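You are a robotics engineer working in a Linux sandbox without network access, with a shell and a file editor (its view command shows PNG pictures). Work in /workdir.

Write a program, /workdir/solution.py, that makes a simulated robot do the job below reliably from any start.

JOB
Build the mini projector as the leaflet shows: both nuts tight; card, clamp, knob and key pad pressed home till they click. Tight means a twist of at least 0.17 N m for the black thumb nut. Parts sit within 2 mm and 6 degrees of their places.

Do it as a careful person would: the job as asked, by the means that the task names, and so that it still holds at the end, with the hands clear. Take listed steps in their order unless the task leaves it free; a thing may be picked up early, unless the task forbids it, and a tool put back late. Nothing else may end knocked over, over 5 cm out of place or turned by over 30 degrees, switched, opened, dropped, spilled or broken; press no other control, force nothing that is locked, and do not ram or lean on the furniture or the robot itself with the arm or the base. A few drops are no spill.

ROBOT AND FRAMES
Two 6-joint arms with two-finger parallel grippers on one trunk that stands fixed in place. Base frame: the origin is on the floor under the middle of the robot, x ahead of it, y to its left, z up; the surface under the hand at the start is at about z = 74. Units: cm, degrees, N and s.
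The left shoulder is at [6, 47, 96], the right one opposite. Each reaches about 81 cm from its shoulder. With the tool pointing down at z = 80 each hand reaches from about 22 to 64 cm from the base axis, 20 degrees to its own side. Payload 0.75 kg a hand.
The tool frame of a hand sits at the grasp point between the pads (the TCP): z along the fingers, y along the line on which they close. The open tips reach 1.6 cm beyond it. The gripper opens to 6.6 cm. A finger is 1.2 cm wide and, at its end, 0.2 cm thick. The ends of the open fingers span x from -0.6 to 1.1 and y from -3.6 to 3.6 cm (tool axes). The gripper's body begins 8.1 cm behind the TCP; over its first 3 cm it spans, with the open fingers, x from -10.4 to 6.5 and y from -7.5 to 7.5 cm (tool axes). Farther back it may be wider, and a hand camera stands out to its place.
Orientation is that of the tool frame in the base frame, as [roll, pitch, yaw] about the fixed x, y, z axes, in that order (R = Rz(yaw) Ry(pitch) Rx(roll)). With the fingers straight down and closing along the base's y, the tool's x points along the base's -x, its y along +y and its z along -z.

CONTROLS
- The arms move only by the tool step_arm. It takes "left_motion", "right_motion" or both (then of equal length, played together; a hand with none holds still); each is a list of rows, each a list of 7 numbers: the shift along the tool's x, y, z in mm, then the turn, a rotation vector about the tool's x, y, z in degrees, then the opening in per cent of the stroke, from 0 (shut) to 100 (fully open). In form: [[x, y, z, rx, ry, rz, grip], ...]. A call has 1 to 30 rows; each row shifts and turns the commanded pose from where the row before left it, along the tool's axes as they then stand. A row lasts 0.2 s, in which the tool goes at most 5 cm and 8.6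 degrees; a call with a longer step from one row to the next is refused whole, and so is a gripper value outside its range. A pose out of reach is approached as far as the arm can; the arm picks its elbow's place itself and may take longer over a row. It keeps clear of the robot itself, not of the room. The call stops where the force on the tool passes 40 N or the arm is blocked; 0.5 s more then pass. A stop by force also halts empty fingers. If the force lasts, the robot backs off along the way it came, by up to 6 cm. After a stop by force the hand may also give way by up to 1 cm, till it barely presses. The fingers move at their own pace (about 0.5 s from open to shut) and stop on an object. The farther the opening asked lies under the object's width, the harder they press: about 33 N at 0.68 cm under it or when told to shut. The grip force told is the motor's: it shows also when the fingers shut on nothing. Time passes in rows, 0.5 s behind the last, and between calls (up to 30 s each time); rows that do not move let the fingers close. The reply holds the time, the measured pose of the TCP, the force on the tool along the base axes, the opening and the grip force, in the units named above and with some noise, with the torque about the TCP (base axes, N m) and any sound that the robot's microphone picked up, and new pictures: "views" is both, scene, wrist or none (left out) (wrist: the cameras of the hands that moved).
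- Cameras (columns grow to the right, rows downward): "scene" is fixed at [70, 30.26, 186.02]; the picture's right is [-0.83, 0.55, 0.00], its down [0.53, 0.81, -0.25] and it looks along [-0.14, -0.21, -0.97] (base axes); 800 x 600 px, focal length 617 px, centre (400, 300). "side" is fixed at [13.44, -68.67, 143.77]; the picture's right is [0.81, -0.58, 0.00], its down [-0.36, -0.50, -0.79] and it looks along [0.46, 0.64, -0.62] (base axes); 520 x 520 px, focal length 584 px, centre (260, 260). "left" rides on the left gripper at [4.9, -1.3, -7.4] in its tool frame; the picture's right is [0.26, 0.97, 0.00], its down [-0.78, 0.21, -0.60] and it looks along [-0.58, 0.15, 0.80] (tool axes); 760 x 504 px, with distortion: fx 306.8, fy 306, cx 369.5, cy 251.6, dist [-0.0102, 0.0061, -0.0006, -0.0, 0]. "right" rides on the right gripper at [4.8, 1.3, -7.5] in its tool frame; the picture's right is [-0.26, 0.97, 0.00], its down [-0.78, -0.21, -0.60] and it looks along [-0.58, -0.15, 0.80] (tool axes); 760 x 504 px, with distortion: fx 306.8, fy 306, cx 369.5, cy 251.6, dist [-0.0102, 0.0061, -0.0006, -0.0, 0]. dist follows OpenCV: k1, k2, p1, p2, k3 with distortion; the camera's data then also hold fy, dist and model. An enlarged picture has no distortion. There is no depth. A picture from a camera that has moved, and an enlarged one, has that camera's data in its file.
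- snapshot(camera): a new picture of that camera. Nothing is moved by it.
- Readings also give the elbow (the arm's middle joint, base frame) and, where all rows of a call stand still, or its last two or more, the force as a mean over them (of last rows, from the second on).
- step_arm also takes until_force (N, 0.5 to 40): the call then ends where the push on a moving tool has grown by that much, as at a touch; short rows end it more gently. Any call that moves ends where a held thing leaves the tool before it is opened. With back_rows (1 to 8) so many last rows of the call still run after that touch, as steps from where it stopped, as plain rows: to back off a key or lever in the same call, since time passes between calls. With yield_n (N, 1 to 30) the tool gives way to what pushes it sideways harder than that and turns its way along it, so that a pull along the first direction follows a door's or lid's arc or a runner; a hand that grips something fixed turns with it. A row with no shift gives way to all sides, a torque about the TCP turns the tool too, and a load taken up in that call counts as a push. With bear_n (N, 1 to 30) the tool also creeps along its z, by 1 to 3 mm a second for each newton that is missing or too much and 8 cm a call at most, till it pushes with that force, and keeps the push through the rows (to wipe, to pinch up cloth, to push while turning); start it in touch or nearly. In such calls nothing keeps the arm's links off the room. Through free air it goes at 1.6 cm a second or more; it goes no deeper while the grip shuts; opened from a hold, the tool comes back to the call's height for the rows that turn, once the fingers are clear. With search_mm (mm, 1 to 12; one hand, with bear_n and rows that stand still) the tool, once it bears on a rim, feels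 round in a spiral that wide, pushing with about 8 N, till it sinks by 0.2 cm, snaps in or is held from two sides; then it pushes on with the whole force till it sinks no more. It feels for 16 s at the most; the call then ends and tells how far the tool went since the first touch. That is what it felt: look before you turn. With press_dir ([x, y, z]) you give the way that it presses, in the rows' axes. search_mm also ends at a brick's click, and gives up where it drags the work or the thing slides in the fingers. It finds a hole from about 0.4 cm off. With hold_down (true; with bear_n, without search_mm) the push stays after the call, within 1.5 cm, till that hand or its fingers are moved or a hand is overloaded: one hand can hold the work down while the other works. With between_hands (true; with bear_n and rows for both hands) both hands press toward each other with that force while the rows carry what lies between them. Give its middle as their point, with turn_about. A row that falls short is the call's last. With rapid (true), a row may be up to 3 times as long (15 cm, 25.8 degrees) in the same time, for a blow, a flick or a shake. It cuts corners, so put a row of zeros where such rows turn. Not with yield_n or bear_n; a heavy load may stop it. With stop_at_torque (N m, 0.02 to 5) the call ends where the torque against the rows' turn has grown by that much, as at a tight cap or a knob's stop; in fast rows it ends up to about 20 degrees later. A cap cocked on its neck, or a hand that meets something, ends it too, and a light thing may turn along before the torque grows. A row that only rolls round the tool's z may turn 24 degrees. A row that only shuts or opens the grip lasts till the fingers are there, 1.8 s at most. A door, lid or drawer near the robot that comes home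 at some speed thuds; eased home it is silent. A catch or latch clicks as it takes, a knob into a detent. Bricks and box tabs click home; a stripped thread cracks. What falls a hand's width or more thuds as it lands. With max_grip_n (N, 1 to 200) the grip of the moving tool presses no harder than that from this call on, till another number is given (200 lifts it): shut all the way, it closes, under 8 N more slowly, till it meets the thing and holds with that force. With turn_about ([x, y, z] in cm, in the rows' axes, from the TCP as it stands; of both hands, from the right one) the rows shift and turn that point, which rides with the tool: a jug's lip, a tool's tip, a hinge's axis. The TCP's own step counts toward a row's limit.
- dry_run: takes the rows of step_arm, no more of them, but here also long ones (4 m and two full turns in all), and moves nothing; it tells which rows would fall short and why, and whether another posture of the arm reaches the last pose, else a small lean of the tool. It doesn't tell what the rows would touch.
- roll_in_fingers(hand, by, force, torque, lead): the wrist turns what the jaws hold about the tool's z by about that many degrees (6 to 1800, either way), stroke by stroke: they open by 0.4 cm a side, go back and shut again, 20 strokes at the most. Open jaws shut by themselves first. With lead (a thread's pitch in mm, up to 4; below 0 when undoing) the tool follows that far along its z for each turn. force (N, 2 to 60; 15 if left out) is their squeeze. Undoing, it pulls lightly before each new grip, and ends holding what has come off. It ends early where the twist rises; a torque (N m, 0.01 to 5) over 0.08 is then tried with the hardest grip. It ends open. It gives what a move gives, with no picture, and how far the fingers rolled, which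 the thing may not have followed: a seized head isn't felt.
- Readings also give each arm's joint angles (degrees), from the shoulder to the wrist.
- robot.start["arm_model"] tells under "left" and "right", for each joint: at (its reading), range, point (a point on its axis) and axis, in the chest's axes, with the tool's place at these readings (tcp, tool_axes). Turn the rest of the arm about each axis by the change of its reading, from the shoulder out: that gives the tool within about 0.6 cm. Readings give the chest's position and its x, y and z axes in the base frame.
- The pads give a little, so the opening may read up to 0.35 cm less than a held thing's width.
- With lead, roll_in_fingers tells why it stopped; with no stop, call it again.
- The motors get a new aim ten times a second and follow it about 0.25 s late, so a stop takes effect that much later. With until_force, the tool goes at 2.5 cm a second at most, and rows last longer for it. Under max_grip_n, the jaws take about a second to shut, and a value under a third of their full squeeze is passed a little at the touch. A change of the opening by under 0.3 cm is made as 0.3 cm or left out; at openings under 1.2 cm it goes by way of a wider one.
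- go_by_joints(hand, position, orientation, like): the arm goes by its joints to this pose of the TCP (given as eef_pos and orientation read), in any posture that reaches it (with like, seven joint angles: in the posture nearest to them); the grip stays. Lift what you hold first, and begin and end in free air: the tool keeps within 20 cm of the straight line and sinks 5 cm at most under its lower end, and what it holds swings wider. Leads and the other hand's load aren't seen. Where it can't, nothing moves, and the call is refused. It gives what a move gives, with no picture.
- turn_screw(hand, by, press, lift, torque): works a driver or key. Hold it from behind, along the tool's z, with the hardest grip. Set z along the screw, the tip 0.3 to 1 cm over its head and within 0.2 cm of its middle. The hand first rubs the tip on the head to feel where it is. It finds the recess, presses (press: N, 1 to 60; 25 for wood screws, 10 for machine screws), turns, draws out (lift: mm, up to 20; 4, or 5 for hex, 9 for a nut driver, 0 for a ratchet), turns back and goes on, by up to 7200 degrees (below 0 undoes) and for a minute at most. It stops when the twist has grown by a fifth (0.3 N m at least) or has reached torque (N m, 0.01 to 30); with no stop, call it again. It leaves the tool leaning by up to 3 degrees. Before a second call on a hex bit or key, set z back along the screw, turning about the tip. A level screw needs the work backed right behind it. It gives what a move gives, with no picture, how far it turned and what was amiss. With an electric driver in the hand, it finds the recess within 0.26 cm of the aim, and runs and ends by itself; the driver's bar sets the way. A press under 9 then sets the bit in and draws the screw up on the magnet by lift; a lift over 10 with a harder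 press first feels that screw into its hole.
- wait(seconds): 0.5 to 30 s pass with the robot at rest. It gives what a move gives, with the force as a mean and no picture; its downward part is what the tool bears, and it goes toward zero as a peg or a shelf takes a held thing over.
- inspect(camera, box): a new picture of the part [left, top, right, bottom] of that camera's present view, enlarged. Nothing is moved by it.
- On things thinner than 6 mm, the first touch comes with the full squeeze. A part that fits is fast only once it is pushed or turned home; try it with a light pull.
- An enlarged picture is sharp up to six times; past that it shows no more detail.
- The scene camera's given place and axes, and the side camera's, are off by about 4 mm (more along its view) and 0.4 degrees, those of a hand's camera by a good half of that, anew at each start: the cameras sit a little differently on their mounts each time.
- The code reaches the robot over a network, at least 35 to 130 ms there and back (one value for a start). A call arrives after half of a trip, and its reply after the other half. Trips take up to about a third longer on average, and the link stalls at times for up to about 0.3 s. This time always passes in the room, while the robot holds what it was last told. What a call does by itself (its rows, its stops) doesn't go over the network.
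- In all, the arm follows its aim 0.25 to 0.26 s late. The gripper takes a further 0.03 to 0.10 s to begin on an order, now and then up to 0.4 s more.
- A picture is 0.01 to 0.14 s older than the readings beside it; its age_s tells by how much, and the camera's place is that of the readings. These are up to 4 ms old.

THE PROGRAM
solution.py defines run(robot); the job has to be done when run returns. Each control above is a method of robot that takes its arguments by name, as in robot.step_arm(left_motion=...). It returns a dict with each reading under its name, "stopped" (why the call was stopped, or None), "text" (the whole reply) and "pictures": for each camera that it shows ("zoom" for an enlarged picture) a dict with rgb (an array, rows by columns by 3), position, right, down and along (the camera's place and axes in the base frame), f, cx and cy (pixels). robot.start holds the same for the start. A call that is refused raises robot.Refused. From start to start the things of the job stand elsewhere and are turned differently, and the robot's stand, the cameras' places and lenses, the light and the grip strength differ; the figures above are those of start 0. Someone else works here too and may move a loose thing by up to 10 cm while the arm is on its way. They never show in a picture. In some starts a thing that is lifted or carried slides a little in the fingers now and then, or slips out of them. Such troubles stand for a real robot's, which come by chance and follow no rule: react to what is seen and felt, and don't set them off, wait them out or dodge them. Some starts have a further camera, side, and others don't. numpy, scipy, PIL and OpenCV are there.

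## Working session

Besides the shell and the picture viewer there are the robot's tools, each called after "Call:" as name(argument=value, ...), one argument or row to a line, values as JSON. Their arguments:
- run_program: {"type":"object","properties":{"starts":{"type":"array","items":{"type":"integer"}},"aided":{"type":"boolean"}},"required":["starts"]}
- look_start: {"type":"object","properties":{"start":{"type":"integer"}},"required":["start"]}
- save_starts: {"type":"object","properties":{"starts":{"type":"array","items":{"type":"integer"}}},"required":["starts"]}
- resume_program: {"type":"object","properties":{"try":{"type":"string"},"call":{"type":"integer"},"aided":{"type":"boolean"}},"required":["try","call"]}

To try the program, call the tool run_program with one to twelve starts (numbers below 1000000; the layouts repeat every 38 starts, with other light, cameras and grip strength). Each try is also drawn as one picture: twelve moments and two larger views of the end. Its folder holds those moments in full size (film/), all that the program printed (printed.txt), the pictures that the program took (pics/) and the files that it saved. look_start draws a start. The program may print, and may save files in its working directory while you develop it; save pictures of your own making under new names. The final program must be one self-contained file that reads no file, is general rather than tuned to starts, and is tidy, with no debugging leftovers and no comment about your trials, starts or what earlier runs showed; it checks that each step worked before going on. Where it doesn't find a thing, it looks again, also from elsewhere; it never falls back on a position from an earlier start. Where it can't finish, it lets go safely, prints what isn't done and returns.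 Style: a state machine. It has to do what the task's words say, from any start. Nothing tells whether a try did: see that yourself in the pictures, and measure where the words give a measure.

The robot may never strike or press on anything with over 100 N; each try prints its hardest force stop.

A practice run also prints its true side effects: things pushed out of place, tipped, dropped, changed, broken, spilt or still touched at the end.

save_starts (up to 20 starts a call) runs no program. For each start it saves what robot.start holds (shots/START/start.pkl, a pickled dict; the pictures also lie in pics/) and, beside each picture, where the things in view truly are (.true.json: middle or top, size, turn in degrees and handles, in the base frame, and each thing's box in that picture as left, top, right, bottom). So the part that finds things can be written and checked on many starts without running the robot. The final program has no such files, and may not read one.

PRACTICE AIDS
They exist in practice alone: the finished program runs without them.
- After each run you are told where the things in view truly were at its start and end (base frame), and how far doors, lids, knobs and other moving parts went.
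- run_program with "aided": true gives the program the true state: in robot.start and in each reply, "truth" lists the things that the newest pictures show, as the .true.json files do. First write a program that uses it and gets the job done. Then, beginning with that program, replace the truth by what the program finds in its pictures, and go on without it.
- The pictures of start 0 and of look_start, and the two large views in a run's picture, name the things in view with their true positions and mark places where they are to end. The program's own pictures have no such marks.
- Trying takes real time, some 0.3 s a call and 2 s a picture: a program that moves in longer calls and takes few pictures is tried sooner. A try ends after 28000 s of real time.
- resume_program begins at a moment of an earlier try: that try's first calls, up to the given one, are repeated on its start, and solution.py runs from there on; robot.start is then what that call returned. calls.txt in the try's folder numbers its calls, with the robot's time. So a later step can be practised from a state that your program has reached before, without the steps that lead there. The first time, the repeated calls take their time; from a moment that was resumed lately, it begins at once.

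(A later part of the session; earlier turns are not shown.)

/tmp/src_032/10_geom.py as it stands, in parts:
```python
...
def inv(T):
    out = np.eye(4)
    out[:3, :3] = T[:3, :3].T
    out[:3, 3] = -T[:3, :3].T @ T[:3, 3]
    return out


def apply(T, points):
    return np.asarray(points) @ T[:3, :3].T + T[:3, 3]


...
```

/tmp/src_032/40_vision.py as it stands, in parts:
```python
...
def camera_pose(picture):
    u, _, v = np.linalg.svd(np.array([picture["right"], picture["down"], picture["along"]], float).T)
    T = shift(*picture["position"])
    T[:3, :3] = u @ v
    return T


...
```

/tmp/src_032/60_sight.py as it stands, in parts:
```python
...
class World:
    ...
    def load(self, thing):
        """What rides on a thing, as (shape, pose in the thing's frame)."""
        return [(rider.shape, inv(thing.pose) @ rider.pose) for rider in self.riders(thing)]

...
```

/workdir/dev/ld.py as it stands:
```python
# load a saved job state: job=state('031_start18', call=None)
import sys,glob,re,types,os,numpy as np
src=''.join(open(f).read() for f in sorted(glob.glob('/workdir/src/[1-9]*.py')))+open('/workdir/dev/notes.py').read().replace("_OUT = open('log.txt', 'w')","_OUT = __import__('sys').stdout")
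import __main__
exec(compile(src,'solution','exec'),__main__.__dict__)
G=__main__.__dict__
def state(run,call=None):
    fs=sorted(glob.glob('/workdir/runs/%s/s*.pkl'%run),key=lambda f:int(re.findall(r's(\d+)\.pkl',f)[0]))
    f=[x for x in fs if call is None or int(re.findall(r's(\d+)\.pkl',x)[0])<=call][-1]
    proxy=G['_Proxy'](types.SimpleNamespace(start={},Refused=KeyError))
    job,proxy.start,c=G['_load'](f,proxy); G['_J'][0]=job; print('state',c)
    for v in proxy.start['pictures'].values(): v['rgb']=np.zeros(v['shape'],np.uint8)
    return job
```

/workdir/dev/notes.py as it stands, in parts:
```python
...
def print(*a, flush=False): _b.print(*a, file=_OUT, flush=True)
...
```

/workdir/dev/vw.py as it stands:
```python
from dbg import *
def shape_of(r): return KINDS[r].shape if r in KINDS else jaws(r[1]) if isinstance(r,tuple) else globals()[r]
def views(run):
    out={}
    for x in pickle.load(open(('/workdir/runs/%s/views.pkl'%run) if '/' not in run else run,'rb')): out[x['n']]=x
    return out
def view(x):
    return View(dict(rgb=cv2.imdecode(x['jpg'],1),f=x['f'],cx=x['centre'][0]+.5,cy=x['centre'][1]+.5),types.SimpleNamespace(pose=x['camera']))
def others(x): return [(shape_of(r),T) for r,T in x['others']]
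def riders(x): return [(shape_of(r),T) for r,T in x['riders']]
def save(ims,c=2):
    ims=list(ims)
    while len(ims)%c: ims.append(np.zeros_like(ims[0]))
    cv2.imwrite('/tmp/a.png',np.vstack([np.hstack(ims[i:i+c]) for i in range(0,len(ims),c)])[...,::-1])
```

```bash
cd /workdir/dev; grep -n "PLATFORM\|LEDGE\|^PALM\|^UPPER_LINK\|^FORE_LINK" -A1 ../src/30_parts.py | head -30; cat raw.py | head -30; ls ../runs/032_start27/pics | wc -l; python3 - <<'E'
import cv2,glob,numpy as np,pickle
fs=sorted(glob.glob('/workdir/runs/032_start27/pics/*')); print([f.split('/')[-1] for f in fs[:4]])
import re
txt=open('/workdir/runs/032_start27/log.txt').read()
ims=[cv2.imread(f) for f in ('/workdir/shots/27/pics/000_side.png','/workdir/shots/23/pics/000_side.png','/workdir/shots/0/pics/000_side.png')]
print([None if i is None else i.shape for i in ims])
E
ls ../shots/27/pics ../shots/23/pics
```

```text
11:LEDGE_FRONT, LEDGE_TOP = 18.2, 84.3
12-TIP, TIP_MIDDLE, FULL_OPENING = 1.6, 0.36, 6.6
--
161:    return [box((-20, LEDGE_FRONT), 61.5, (LEDGE_TOP - 6, LEDGE_TOP), (60, 60, 62), True)] + [
162:        disc(7.5, (LEDGE_TOP, 102), DARK, 6, y, 8, True) for y in (47, -47)]
163-
--
180:PALM = Shape([box(*spans, DARK, True) for spans in (((-2.2, 3.0), 7.6, (-10, -7.6)), ((3.0, 7.0), 3.5, (-10, -6.6)),
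181-                                                    ((-10.4, -2), 4.0, (-13.5, -8.1)), (4, 4, (-23, -10)))], 0.25)
182:UPPER_LINK = Shape([box((-4, 9), 5, (-4, 34), DARK, True)], 0.5)
183:FORE_LINK = Shape([box((-3, 33), 4.5, 4, DARK, True)], 0.5)
184:PLATFORM = Shape(platform(), 0.4)
185-
from vw import *
import sys
# raw.py radius run:n ... -> plain crops
ims=[]; R=float(sys.argv[1])
for a in sys.argv[2:]:
    run,ns=a.split(':'); V=views('/workdir/data/v/%s.pkl'%run)
    for n in ns.split(','):
        x=V[int(n.rstrip('o'))]; v=view(x); sh=shape_of(x['name'])
        im=overlay(v,sh,x['fit'],others(x),limit=700) if n.endswith('o') else gam(v.rgb,0.6)
        ims.append(cropv(im,v,apply(x['fit'],sh.centre),R,500))
save(ims,min(3,len(ims)))
654
['000_left.json', '000_left.png', '000_right.json', '000_right.png']
[(520, 520, 3), (520, 520, 3), (520, 520, 3)]
../shots/23/pics:
000_left.json
000_left.png
000_left.true.json
000_right.json
000_right.png
000_right.true.json
000_scene.json
000_scene.png
000_scene.true.json
000_side.json
000_side.png
000_side.true.json

../shots/27/pics:
000_left.json
000_left.png
000_left.true.json
000_right.json
000_right.png
000_right.true.json
000_scene.json
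000_scene.png
000_scene.true.json
000_side.json
000_side.png
000_side.true.json
```

```bash
cd /workdir/dev; python3 - <<'E'
import cv2,glob,numpy as np,json
# pictures from run 27 around the examine (c598..c613) and the side view
fs=sorted(glob.glob('/workdir/runs/032_start27/pics/*.png'))
sel=[]
for f in fs:
    j=json.load(open(f[:-3]+'json'))
    p=np.array(j['position']); a=np.array(j['along'])
    hit=p+a*(74-p[2])/a[2]
    if p[2]<130 and hit[0]<28 and hit[1]<-15: sel.append((f,p.round(0),hit.round(0),j.get('f')))
for s in sel: print(s)
ims=[cv2.resize(cv2.imread('/workdir/shots/27/pics/000_side.png'),(504,504))]+[cv2.imread(s[0]) for s in sel[:1]]
ims=[cv2.resize(i,(int(i.shape[1]*504/i.shape[0]),504)) for i in ims]
cv2.imwrite('/tmp/a.png',(255*(np.hstack(ims)/255.)**0.6).astype(np.uint8))
E
```

```text
('/workdir/runs/032_start27/pics/656_zoom.png', array([ 15., -31.,  98.]), array([ 28., -17.,  74.]), 305.1)
('/workdir/runs/032_start27/pics/657_zoom.png', array([ 15., -31.,  98.]), array([ 28., -17.,  74.]), 1822.5)
('/workdir/runs/032_start27/pics/658_zoom.png', array([ 15., -31.,  98.]), array([ 28., -17.,  74.]), 1722.2)
('/workdir/runs/032_start27/pics/659_zoom.png', array([ 15., -31.,  98.]), array([ 28., -17.,  74.]), 1722.2)
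('/workdir/runs/032_start27/pics/660_zoom.png', array([ 15., -31.,  98.]), array([ 28., -17.,  74.]), 1824.2)
('/workdir/runs/032_start27/pics/661_zoom.png', array([ 15., -31.,  98.]), array([ 28., -17.,  74.]), 1822.5)
('/workdir/runs/032_start27/pics/662_zoom.png', array([ 15., -31.,  98.]), array([ 28., -17.,  74.]), 1822.5)
('/workdir/runs/032_start27/pics/663_zoom.png', array([ 15., -31.,  98.]), array([ 28., -17.,  74.]), 1822.5)
('/workdir/runs/032_start27/pics/664_zoom.png', array([ 15., -31.,  98.]), array([ 28., -17.,  74.]), 1722.2)
('/workdir/runs/032_start27/pics/665_zoom.png', array([ 15., -31.,  98.]), array([ 28., -17.,  74.]), 1722.2)
('/workdir/runs/032_start27/pics/666_zoom.png', array([ 15., -31.,  98.]), array([ 28., -17.,  74.]), 1824.2)
('/workdir/runs/032_start27/pics/667_zoom.png', array([ 15., -31.,  98.]), array([ 28., -17.,  74.]), 1822.5)
('/workdir/runs/032_start27/pics/668_zoom.png', array([ 15., -31.,  98.]), array([ 28., -17.,  74.]), 1822.5)
```

View /tmp/a.png

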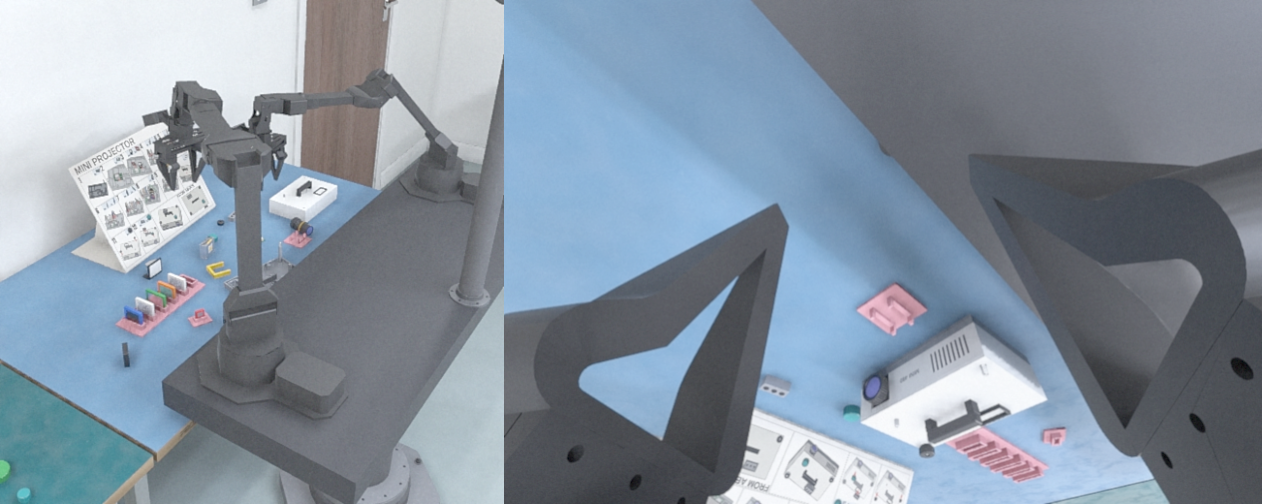

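```bash
cd /workdir/dev; awk '/TEXT c586/{f=1} f' ../runs/032_start24/log.txt | grep -v "servo\|^CHOOSE\|^RECOVER" | head -84 | cut -c1-130; sed -n '/^def nut/,/^$/p;/^def projector/,/^$/p' ../src/30_parts.py
```

```text
   TEXT c586 heard: thud | stopped in row 5 (right hand): the held thing left the tool; the commanded pose is now the measured one
carry: the right arm stopped in row 5 (right hand): the held thing left the tool; the commanded pose is now the measured one
SURVEY t=885 cpu=36 c589
   enter nut 0.33 [47.2 -31.1] 4
   plan nut right w2.2 lean25->(52,0)25 + left w2.2 lean25->(44,28)25 + left w2.2 lean0->(31,13)0
APPROACH t=894 cpu=36 c594
   see #192 nut 0.35 d=[5.5 -3.2 -2.1] [-0.5 -0.0 -2.4] err [75 -270 -62]
GRASP t=902 cpu=37 c598
   see #193 nut 0.24 d=[0.2 1.4 -1.7] [0.8 -0.1 -1.8] err [76 -270 -62]
grasp: the nut has moved
   plan nut right w2.2 lean25->(52,0)25 + left w2.2 lean25->(44,28)25 + left w2.2 lean0->(31,13)0
APPROACH t=908 cpu=37 c603
   see #194 nut 0.35 d=[-0.6 2.4 -2.9] [0.7 -0.2 -4.2] err [75 -269 -63]
GRASP t=917 cpu=37 c607
   see #195 nut 0.26 d=[0.2 -1.5 -2.5] [-0.3 -0.3 -1.2] err [75 -268 -63]
grasp: the nut has moved
   plan nut right w2.2 lean25->(52,0)25 + left w2.2 lean25->(44,28)25 + left w2.2 lean0->(31,13)0
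APPROACH t=924 cpu=38 c612
   see #196 nut 0.37 d=[1.2 -2.1 -2.0] [0.0 -0.1 -3.3] err [76 -269 -62]
GRASP t=927 cpu=38 c615
   see #197 nut 0.29 d=[1.1 -1.1 -2.6] [-0.6 -0.8 -0.1] err [76 -269 -63]
   grip 2.02 of 2.20 f=32.2
LIFT t=934 cpu=38 c620
CARRY t=936 cpu=38 c621
   see #198 nut 0.29 d=[3.1 4.1 -3.5] [4.5 -2.1 0.1] err [121 48 28]
SET_DOWN t=941 cpu=38 c624
RELEASE t=946 cpu=38 c627
   plan nut left w2.2 lean25->(36,20)25 + left w2.2 lean0->(31,13)0
APPROACH t=960 cpu=39 c632
   see #199 nut 0.36 d=[0.0 -0.1 -2.3] [-0.1 -0.1 4.4] err [117 46 -62]
GRASP t=969 cpu=39 c636
   see #200 nut 0.29 d=[0.8 -1.2 -2.5] [-0.7 -0.6 0.8] err [117 46 -62]
   grip 2.03 of 2.20 f=32.6
LIFT t=976 cpu=39 c641
CARRY t=978 cpu=39 c642
   see #201 nut 0.38 d=[-1.5 -1.7 -1.3] [-2.3 1.8 0.1] err [-47 242 23]
SET_DOWN t=982 cpu=39 c645
RELEASE t=986 cpu=39 c648
   plan nut left w2.2 lean0->(31,13)0
APPROACH t=989 cpu=39 c650
   see #202 nut 0.35 d=[-1.2 -0.9 -1.7] [0.1 -0.1 0.1] err [-44 242 -62]
GRASP t=993 cpu=39 c653
   see #203 nut 0.33 d=[-0.1 -0.6 -2.4] [-0.1 -0.2 -0.3] err [-45 242 -62]
   grip 2.03 of 2.20 f=32.9
LIFT t=999 cpu=39 c658
CARRY t=1001 cpu=39 c659
   see #204 nut 0.22 d=[-11.4 -2.8 -15.9] [-5.9 -6.4 2.3] err [-104 167 35]
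   see #205 projector 0.41 d=[-0.3 1.3 -0.1] [-0.2 -0.3 -0.2] 
   plan nut left w2.2 lean5->(36,20)7 + left w2.2 lean8->(31,13)0
CARRY t=1006 cpu=40 c661
   see #206 nut 0.32 d=[-0.2 -0.7 -1.8] [0.9 2.1 -1.1] err [-42 239 31]
SET_DOWN t=1011 cpu=40 c664
RELEASE t=1016 cpu=40 c667
   plan nut left w2.2 lean0->(31,13)0
APPROACH t=1020 cpu=40 c669
   see #207 nut 0.35 d=[-3.5 10.2 -2.0] [0.1 0.1 -3.1] err [-46 252 -62]
GRASP t=1021 cpu=40 c672
   see #208 nut 0.32 d=[0.4 -1.0 -2.8] [0.2 -0.1 -1.6] err [-45 252 -63]
   grip 2.03 of 2.20 f=32.9
LIFT t=1027 cpu=41 c677
CARRY t=1029 cpu=41 c678
   see #209 nut 0.18 d=[-2.5 -0.0 2.5] [-3.9 -1.2 0.6] err [-96 170 55]
carry: the nut does not show in the fingers
   plan nut left w2.2 lean0->(31,13)0
CARRY t=1035 cpu=41 c681
   see #210 nut 0.18 d=[-2.5 0.0 2.5] [-3.9 -1.4 0.5] err [-96 169 56]
carry: the nut does not show in the fingers
   plan nut left w2.2 lean0->(36,20)0
CARRY t=1037 cpu=41 c684
   see #211 nut 0.31 d=[0.3 -0.1 -0.9] [12.1 0.8 0.3] err [-41 240 31]
   plan nut left w2.2 lean0->(36,20)9
CARRY t=1042 cpu=42 c687
   see #212 nut 0.34 d=[-0.0 -0.5 -0.5] [2.1 0.4 0.2] err [-41 239 32]
SET_DOWN t=1044 cpu=42 c690
RELEASE t=1048 cpu=42 c693
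   plan nut left w2.2 lean0->(31,13)0
APPROACH t=1052 cpu=43 c695
   see #213 nut 0.36 d=[-0.7 -1.1 -1.9] [0.1 0.1 1.7] err [-44 240 -62]
GRASP t=1054 cpu=43 c698
   see #214 nut 0.33 d=[0.7 -0.6 -2.8] [-0.0 -0.2 -1.9] err [-43 240 -63]
   grip 2.03 of 2.20 f=32.5
LIFT t=1061 cpu=43 c704
CARRY t=1063 cpu=43 c705
   see #215 nut 0.40 d=[2.2 0.1 -2.7] [-2.6 -2.2 0.2] err [-92 170 49]
def projector():
    return [box(9.5, 6.2, (0, RIM), GREY)] + [solid.moved(shift(z=RIM)) for solid in cover()] + posts()[1::2]

def nut():
    return [disc(1.06, (0.4, 1.2), (58, 58, 60), sides=28), disc(0.75, (0, 0.4), DARK, sides=20),
            disc(0.34, (1.2, 1.205), (25, 33, 42), sides=16)]
```

```bash
cd /workdir/dev; export OMP_NUM_THREADS=1; python3 - <<'E'
import re
t=open('/workdir/runs/032_start24/log.txt').read()
print(re.findall(r'see #(\d+) nut (0\.\d+)',t)[:14])
E
python3 raw.py 3.2 032_24:189,192,192o,203,204,215
```

```text
[('171', '0.48'), ('172', '0.53'), ('173', '0.39'), ('175', '0.38'), ('177', '0.42'), ('188', '0.49'), ('189', '0.48'), ('190', '0.50'), ('191', '0.49'), ('192', '0.35'), ('193', '0.24'), ('194', '0.35'), ('195', '0.26'), ('196', '0.37')]
```

View /tmp/a.png

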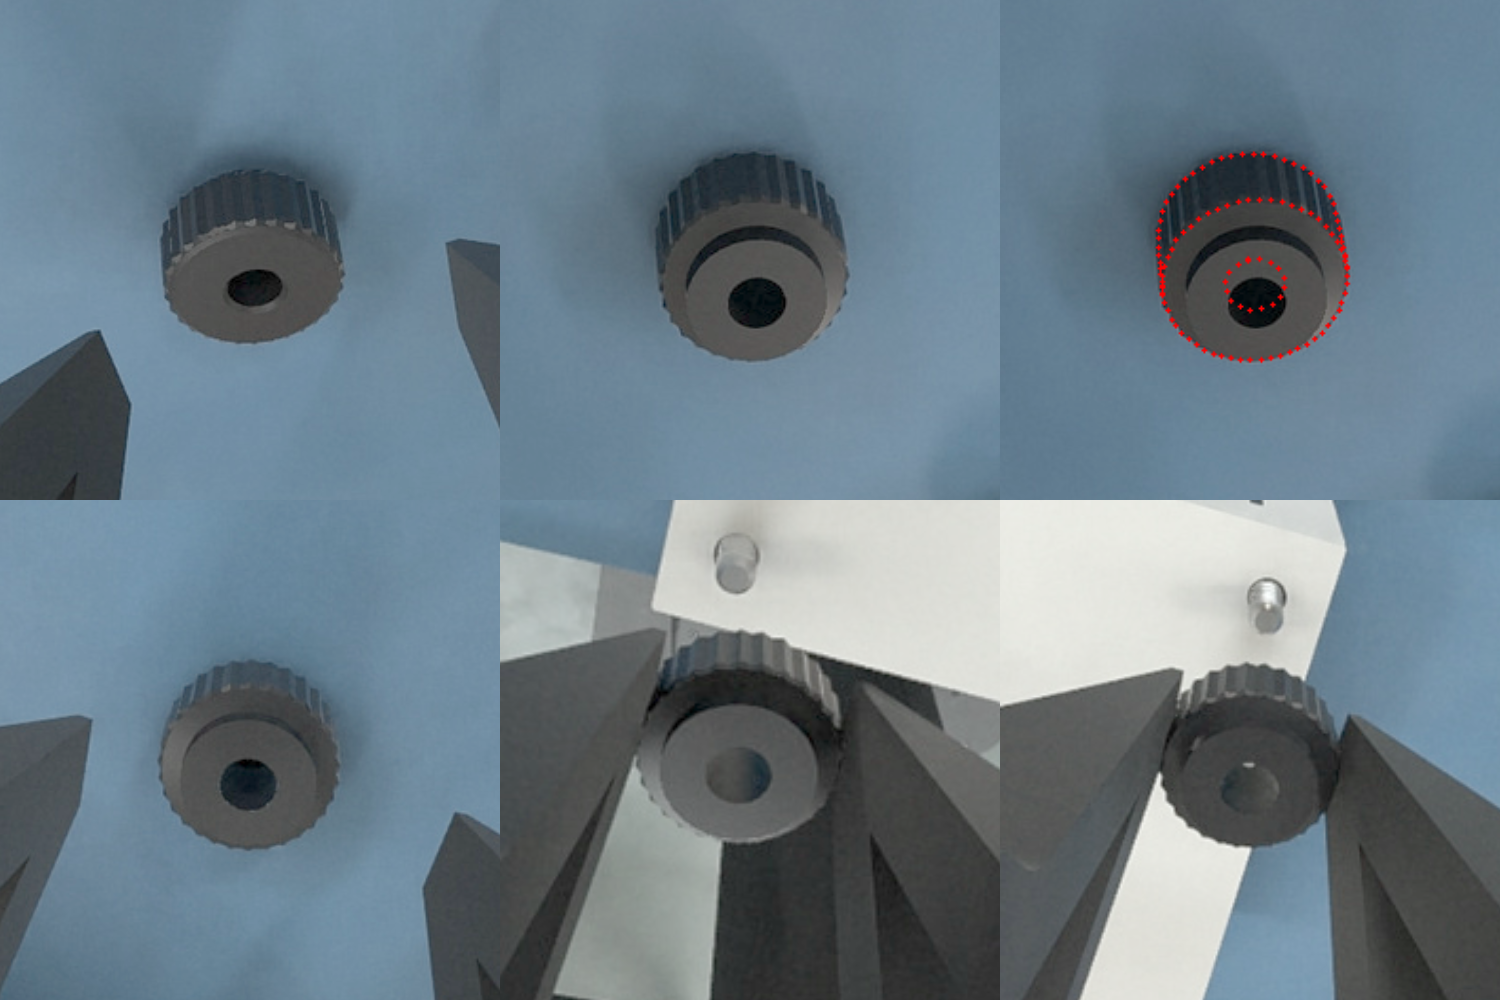

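```bash
cd /workdir/dev; export OMP_NUM_THREADS=1; sed -n 1,32p ../src/30_parts.py; sed -n 158,184p ../src/30_parts.py; sed -n '/^def clearance/,$p' ../src/20_shape.py; cat t_plan.py
```

```text
# ---------------------------------------------------------------- the kit, measured in cm

CLOTH = (70, 105, 135)
GREY, DARK, STEEL, WHITE = (105, 105, 108), (42, 42, 44), (165, 165, 165), (210, 210, 205)
PINK, YELLOW = (190, 115, 125), (220, 185, 48)
FLOOR, RIM, LEAD = 0.8, 1.6, (0.12, 0.12)
POSTS = ((8.3, 5.0), (-8.3, -5.0))
LID = 4.5
LEDGE_FRONT, LEDGE_TOP = 18.2, 84.3
TIP, TIP_MIDDLE, FULL_OPENING = 1.6, 0.36, 6.6
PINCH = np.array([TIP_MIDDLE, 0.0, TIP - 0.15])


def plate_guides(T, slots, half):
    """Two grooved uprights that take plates at these places along x."""
    solids = []
    for side in (T, T @ turn(2, 180)):
        solids.append(wall(half, 0.315, (slots[0] - 0.7, slots[-1] + 0.7), (FLOOR, 2.4), LEAD, GREY).moved(side @ turn(2, 90)))
        for x, s in itertools.product(slots, (1, -1)):
            rib = wall(0.385, 0.315, sorted((s * (half - 0.5), s * half)), (FLOOR, 2.4), LEAD, GREY)
            solids.append(rib.moved(side @ shift(x) @ turn(2, 90 - 90 * s)))
    return solids


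def saddle(T, z, colour):
    """A bar with two horns that holds the lens barrel; z gives its foot, its top and the horns' top."""
    horn = Solid([(x, s * y, h) for x, y, h in ((1.535, 0.3, z[0]), (1.93, 0.3, z[0]), (1.93, 0.3, z[2]),
                                                (1.535, 0.3, z[2] - 0.2), (1.7, 0.3, z[2])) for s in (1, -1)], colour)
    return [box(1.535, 0.3, z[:2], colour).moved(T), horn.moved(T), horn.moved(T @ turn(2, 180))]


def platform():
    """The robot's ledge, which overhangs the table, and the shoulders on it."""
    return [box((-20, LEDGE_FRONT), 61.5, (LEDGE_TOP - 6, LEDGE_TOP), (60, 60, 62), True)] + [
        disc(7.5, (LEDGE_TOP, 102), DARK, 6, y, 8, True) for y in (47, -47)]


def fingers(opening, sweep=0.0):
    """The two fingers in the tool frame, with the room they sweep while opening farther."""
    def section(side, z, x, outer):
        return [(a, side * (opening / 2 + b), z) for a in x for b in (0.09 * (TIP - z), outer + sweep / 2)]

    solids = []
    for side in (1, -1):
        waist = section(side, -2.0, (-1.373, 1.565), 1.737)
        root = section(side, -5.0, (-2.8, 2.3), 2.65) + section(side, -7.5, (-2.0, 2.05), 2.65)
        bulge = disc(1.0, sorted((side * (opening / 2 + 0.55), side * (opening / 2 + 2.65))), DARK, sides=12, ghost=True)
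        solids += [Solid(section(side, TIP, (-0.143, 0.855), 0.109) + waist, DARK), Solid(waist + root, DARK, True),
                   bulge.moved(shift(1.93, 0, -4.85) @ turn(0, -90))]
    return solids


PALM = Shape([box(*spans, DARK, True) for spans in (((-2.2, 3.0), 7.6, (-10, -7.6)), ((3.0, 7.0), 3.5, (-10, -6.6)),
                                                    ((-10.4, -2), 4.0, (-13.5, -8.1)), (4, 4, (-23, -10)))], 0.25)
UPPER_LINK = Shape([box((-4, 9), 5, (-4, 34), DARK, True)], 0.5)
FORE_LINK = Shape([box((-3, 33), 4.5, 4, DARK, True)], 0.5)
PLATFORM = Shape(platform(), 0.4)
def clearance(shape, pose, items, far=1.0):
    """How close a posed shape comes to the (shape, pose) items."""
    centre = apply(pose, shape.centre)
    for other, place in items:
        if np.linalg.norm(apply(place, other.centre) - centre) < shape.radius + other.radius + far:
            T = inv(place) @ pose
            far = min(far, other.distance(apply(T, shape.wire), max(far, 0)), shape.distance(apply(inv(T), other.wire), max(far, 0)))
    return far
from t_survey import *
RN={v:k for k,v in NAMES.items()}
def truth_world(s):
    st=pickle.load(open(f'/workdir/shots/{s}/start.pkl','rb')); r=types.SimpleNamespace(start=st); w=World(r); v=View(st['pictures']['scene'],w.cameras['scene'])
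    w.table=cv2.convexHull(table_outline(v).astype(np.float32))[:,0]
    for x in w.things: x.found=False; x.attach(None,np.eye(4),ON_TABLE)
    for t in things(s):
        x=next(x for x in w.missing() if x.name==NAMES[t['name']]); rest=x.kind.rests[1 if t['tilt']>45 else 0]
        P=turn(2,t['yaw'])@rest; P[2,3]+=t['foot_top_z'][0]-74; P=shift(*(np.array(t['centre'])-apply(P,x.shape.centre))[:2])@P; x.attach(None,P,ON_TABLE); x.found=True
    for h,c,T in (('rack','mirror',shift(2,0,-.6)),('stand','card',shift(z=-.5))):
        x=w.named(h); x.attach(None,w.named(c).pose@T,ON_TABLE); x.found=True
        for y in w.things:
            if y.name in [n for n,_ in x.kind.sites]: y.attach(x,y.pose,IN_HOLDER)
    f=f'/workdir/data/rest{s}.pkl'
    import os
    if not os.path.exists(f):
        w.view=lambda eye,c=None,r=0:View(st['pictures'][eye],w.cameras[eye]); w.discover('scene')
        pickle.dump([(i,t.pose) for i,t in enumerate(w.things) if t.known and (t.name in('leaflet','cradle','keypad','knob') or t is w.things[-1])],open(f,'wb'))
    for i,P in pickle.load(open(f,'rb')):
        if w.things[i].name=='leaflet' or (w.things[i].name!='nut' and P[0,3]<55): w.things[i].attach(None,P,ON_TABLE); w.things[i].found=True
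    if not w.things[-1].known: w.things[-1].attach(None,shift(40,-42,74),ON_TABLE); w.things[-1].found=True
    return w
def fmt(legs): return '+'.join('%s%.0f%s'%(l.hand[0],math.acos(min(1,-(l.goal@l.grip.pose)[2,2]))/DEG,'~' if l.grip.span>l.grip.width else '') for l in legs)
def dry(s,verbose=False):
    w=truth_world(s); j=Job.__new__(Job); j.world=w; j.planner=Planner(w); j.arms=w.arms; j.chassis=w.named('chassis'); j.bench=None; j.steps=list(LEAFLET_STEPS); j.thing=j.step=None; j.fumbles=0
    t0=time.time(); LOG.clear(); out=[str(s)]; n=0
    for x in w.missing():
        j.steps=[st for st in j.steps if st.name!=x.name] if x.name!='nut' else j.steps
    nsteps=len(j.steps); lib.LEAFLET_STEPS_=j.steps
    costs=[]; P=j.planner
    for name in ('to_seat','aside','to_table'):
        def wrap_(f):
            def g(*a):
                r=f(*a); costs.append(r[0]); return r
            return g
        setattr(P,name,wrap_(getattr(P,name)))
    prep=True
    while j.steps and n<70:
        legs=[]
        if prep:
            keep=j.steps; j.steps=list(LEAFLET_STEPS); legs=j.prepare(); j.steps=keep; prep=bool(legs)
            if not prep: out.append('bench(%.0f,%.0f,%.0f) %.0f'%(*j.chassis.pose[:2,3],heading(j.chassis.pose),P.bench_costs(j.chassis.pose[None])[0]))
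        if not legs: costs.clear(); legs=j.next_step()
        x=j.thing; n+=1; c=min(costs) if j.step else costs[-1]
        if verbose or c>11: out.append('%s%s(%.0f,%.0f) %.0f %s'%('' if j.step else '>',x.name,*x.centre[:2],c,fmt(legs)))
        if legs and not (j.step and legs[0].final): w.lay(x,legs[0].goal); x.moves+=1; continue
        x.attach(j.host,j.host.pose@j.step.seat,IN_HOLDER); x.seated=True
        if j.steps.pop(0).name=='cover': w.close_up(j.chassis)
    print(' | '.join(out),'| legs',n,'%.0fs'%(time.time()-t0),[t.name for t in w.missing()],flush=True)
LB=[]
def _n(*a):
    LOG.append(a[:2]+a[3:])
    if a[0]=='bench': LB.append(a[2])
lib.note=_n
if __name__=='__main__':
    for s in eval(sys.argv[1]): dry(s,len(sys.argv)>2)
```

```bash
cd /workdir/dev; export OMP_NUM_THREADS=1; python3 - <<'E'
from ld import *
import pickle
ims=[]
for s in (27,23,5,9,14,20):
    st=pickle.load(open('/workdir/shots/%d/start.pkl'%s,'rb'))
    if 'side' not in st['pictures']: continue
    p=st['pictures']['side']; T=camera_pose(p); print(s,T[:3,3].round(0))
    im=cv2.resize((255*(p['rgb']/255.)**.6).astype(np.uint8),None,fx=3,fy=3,interpolation=cv2.INTER_CUBIC)
    def pr(P):
        l=apply(inv(T),P); return (np.array([p['cx'],p['cy']])+p['f']*l[:2]/l[2])*3+1
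    sy=np.sign(T[1,3])*61.5
    for z in (84.3,78.3):
        for x in np.arange(-20,18.3,1.91): cv2.circle(im,tuple(pr((x,sy,z)).astype(int)),2,(255,0,0),-1)
    for y in np.arange(-61.5,61.5,2): cv2.circle(im,tuple(pr((18.2,y,84.3)).astype(int)),2,(255,0,0),-1)
    c=pr((14,sy,81)).astype(int); x0,y0=np.clip(c-(250,250),0,im.shape[0]-500); ims.append(im[y0:y0+500,x0:x0+500,::-1])
cv2.imwrite('/tmp/a.png',np.hstack(ims[:3]))
E
```

```text
27 [-53. 131. 176.]
23 [  46. -100.  164.]
5 [ 77. -91. 176.]
9 [ 22.  77. 149.]
14 [ 26.  77. 149.]
20 [ 72. -57. 150.]
```

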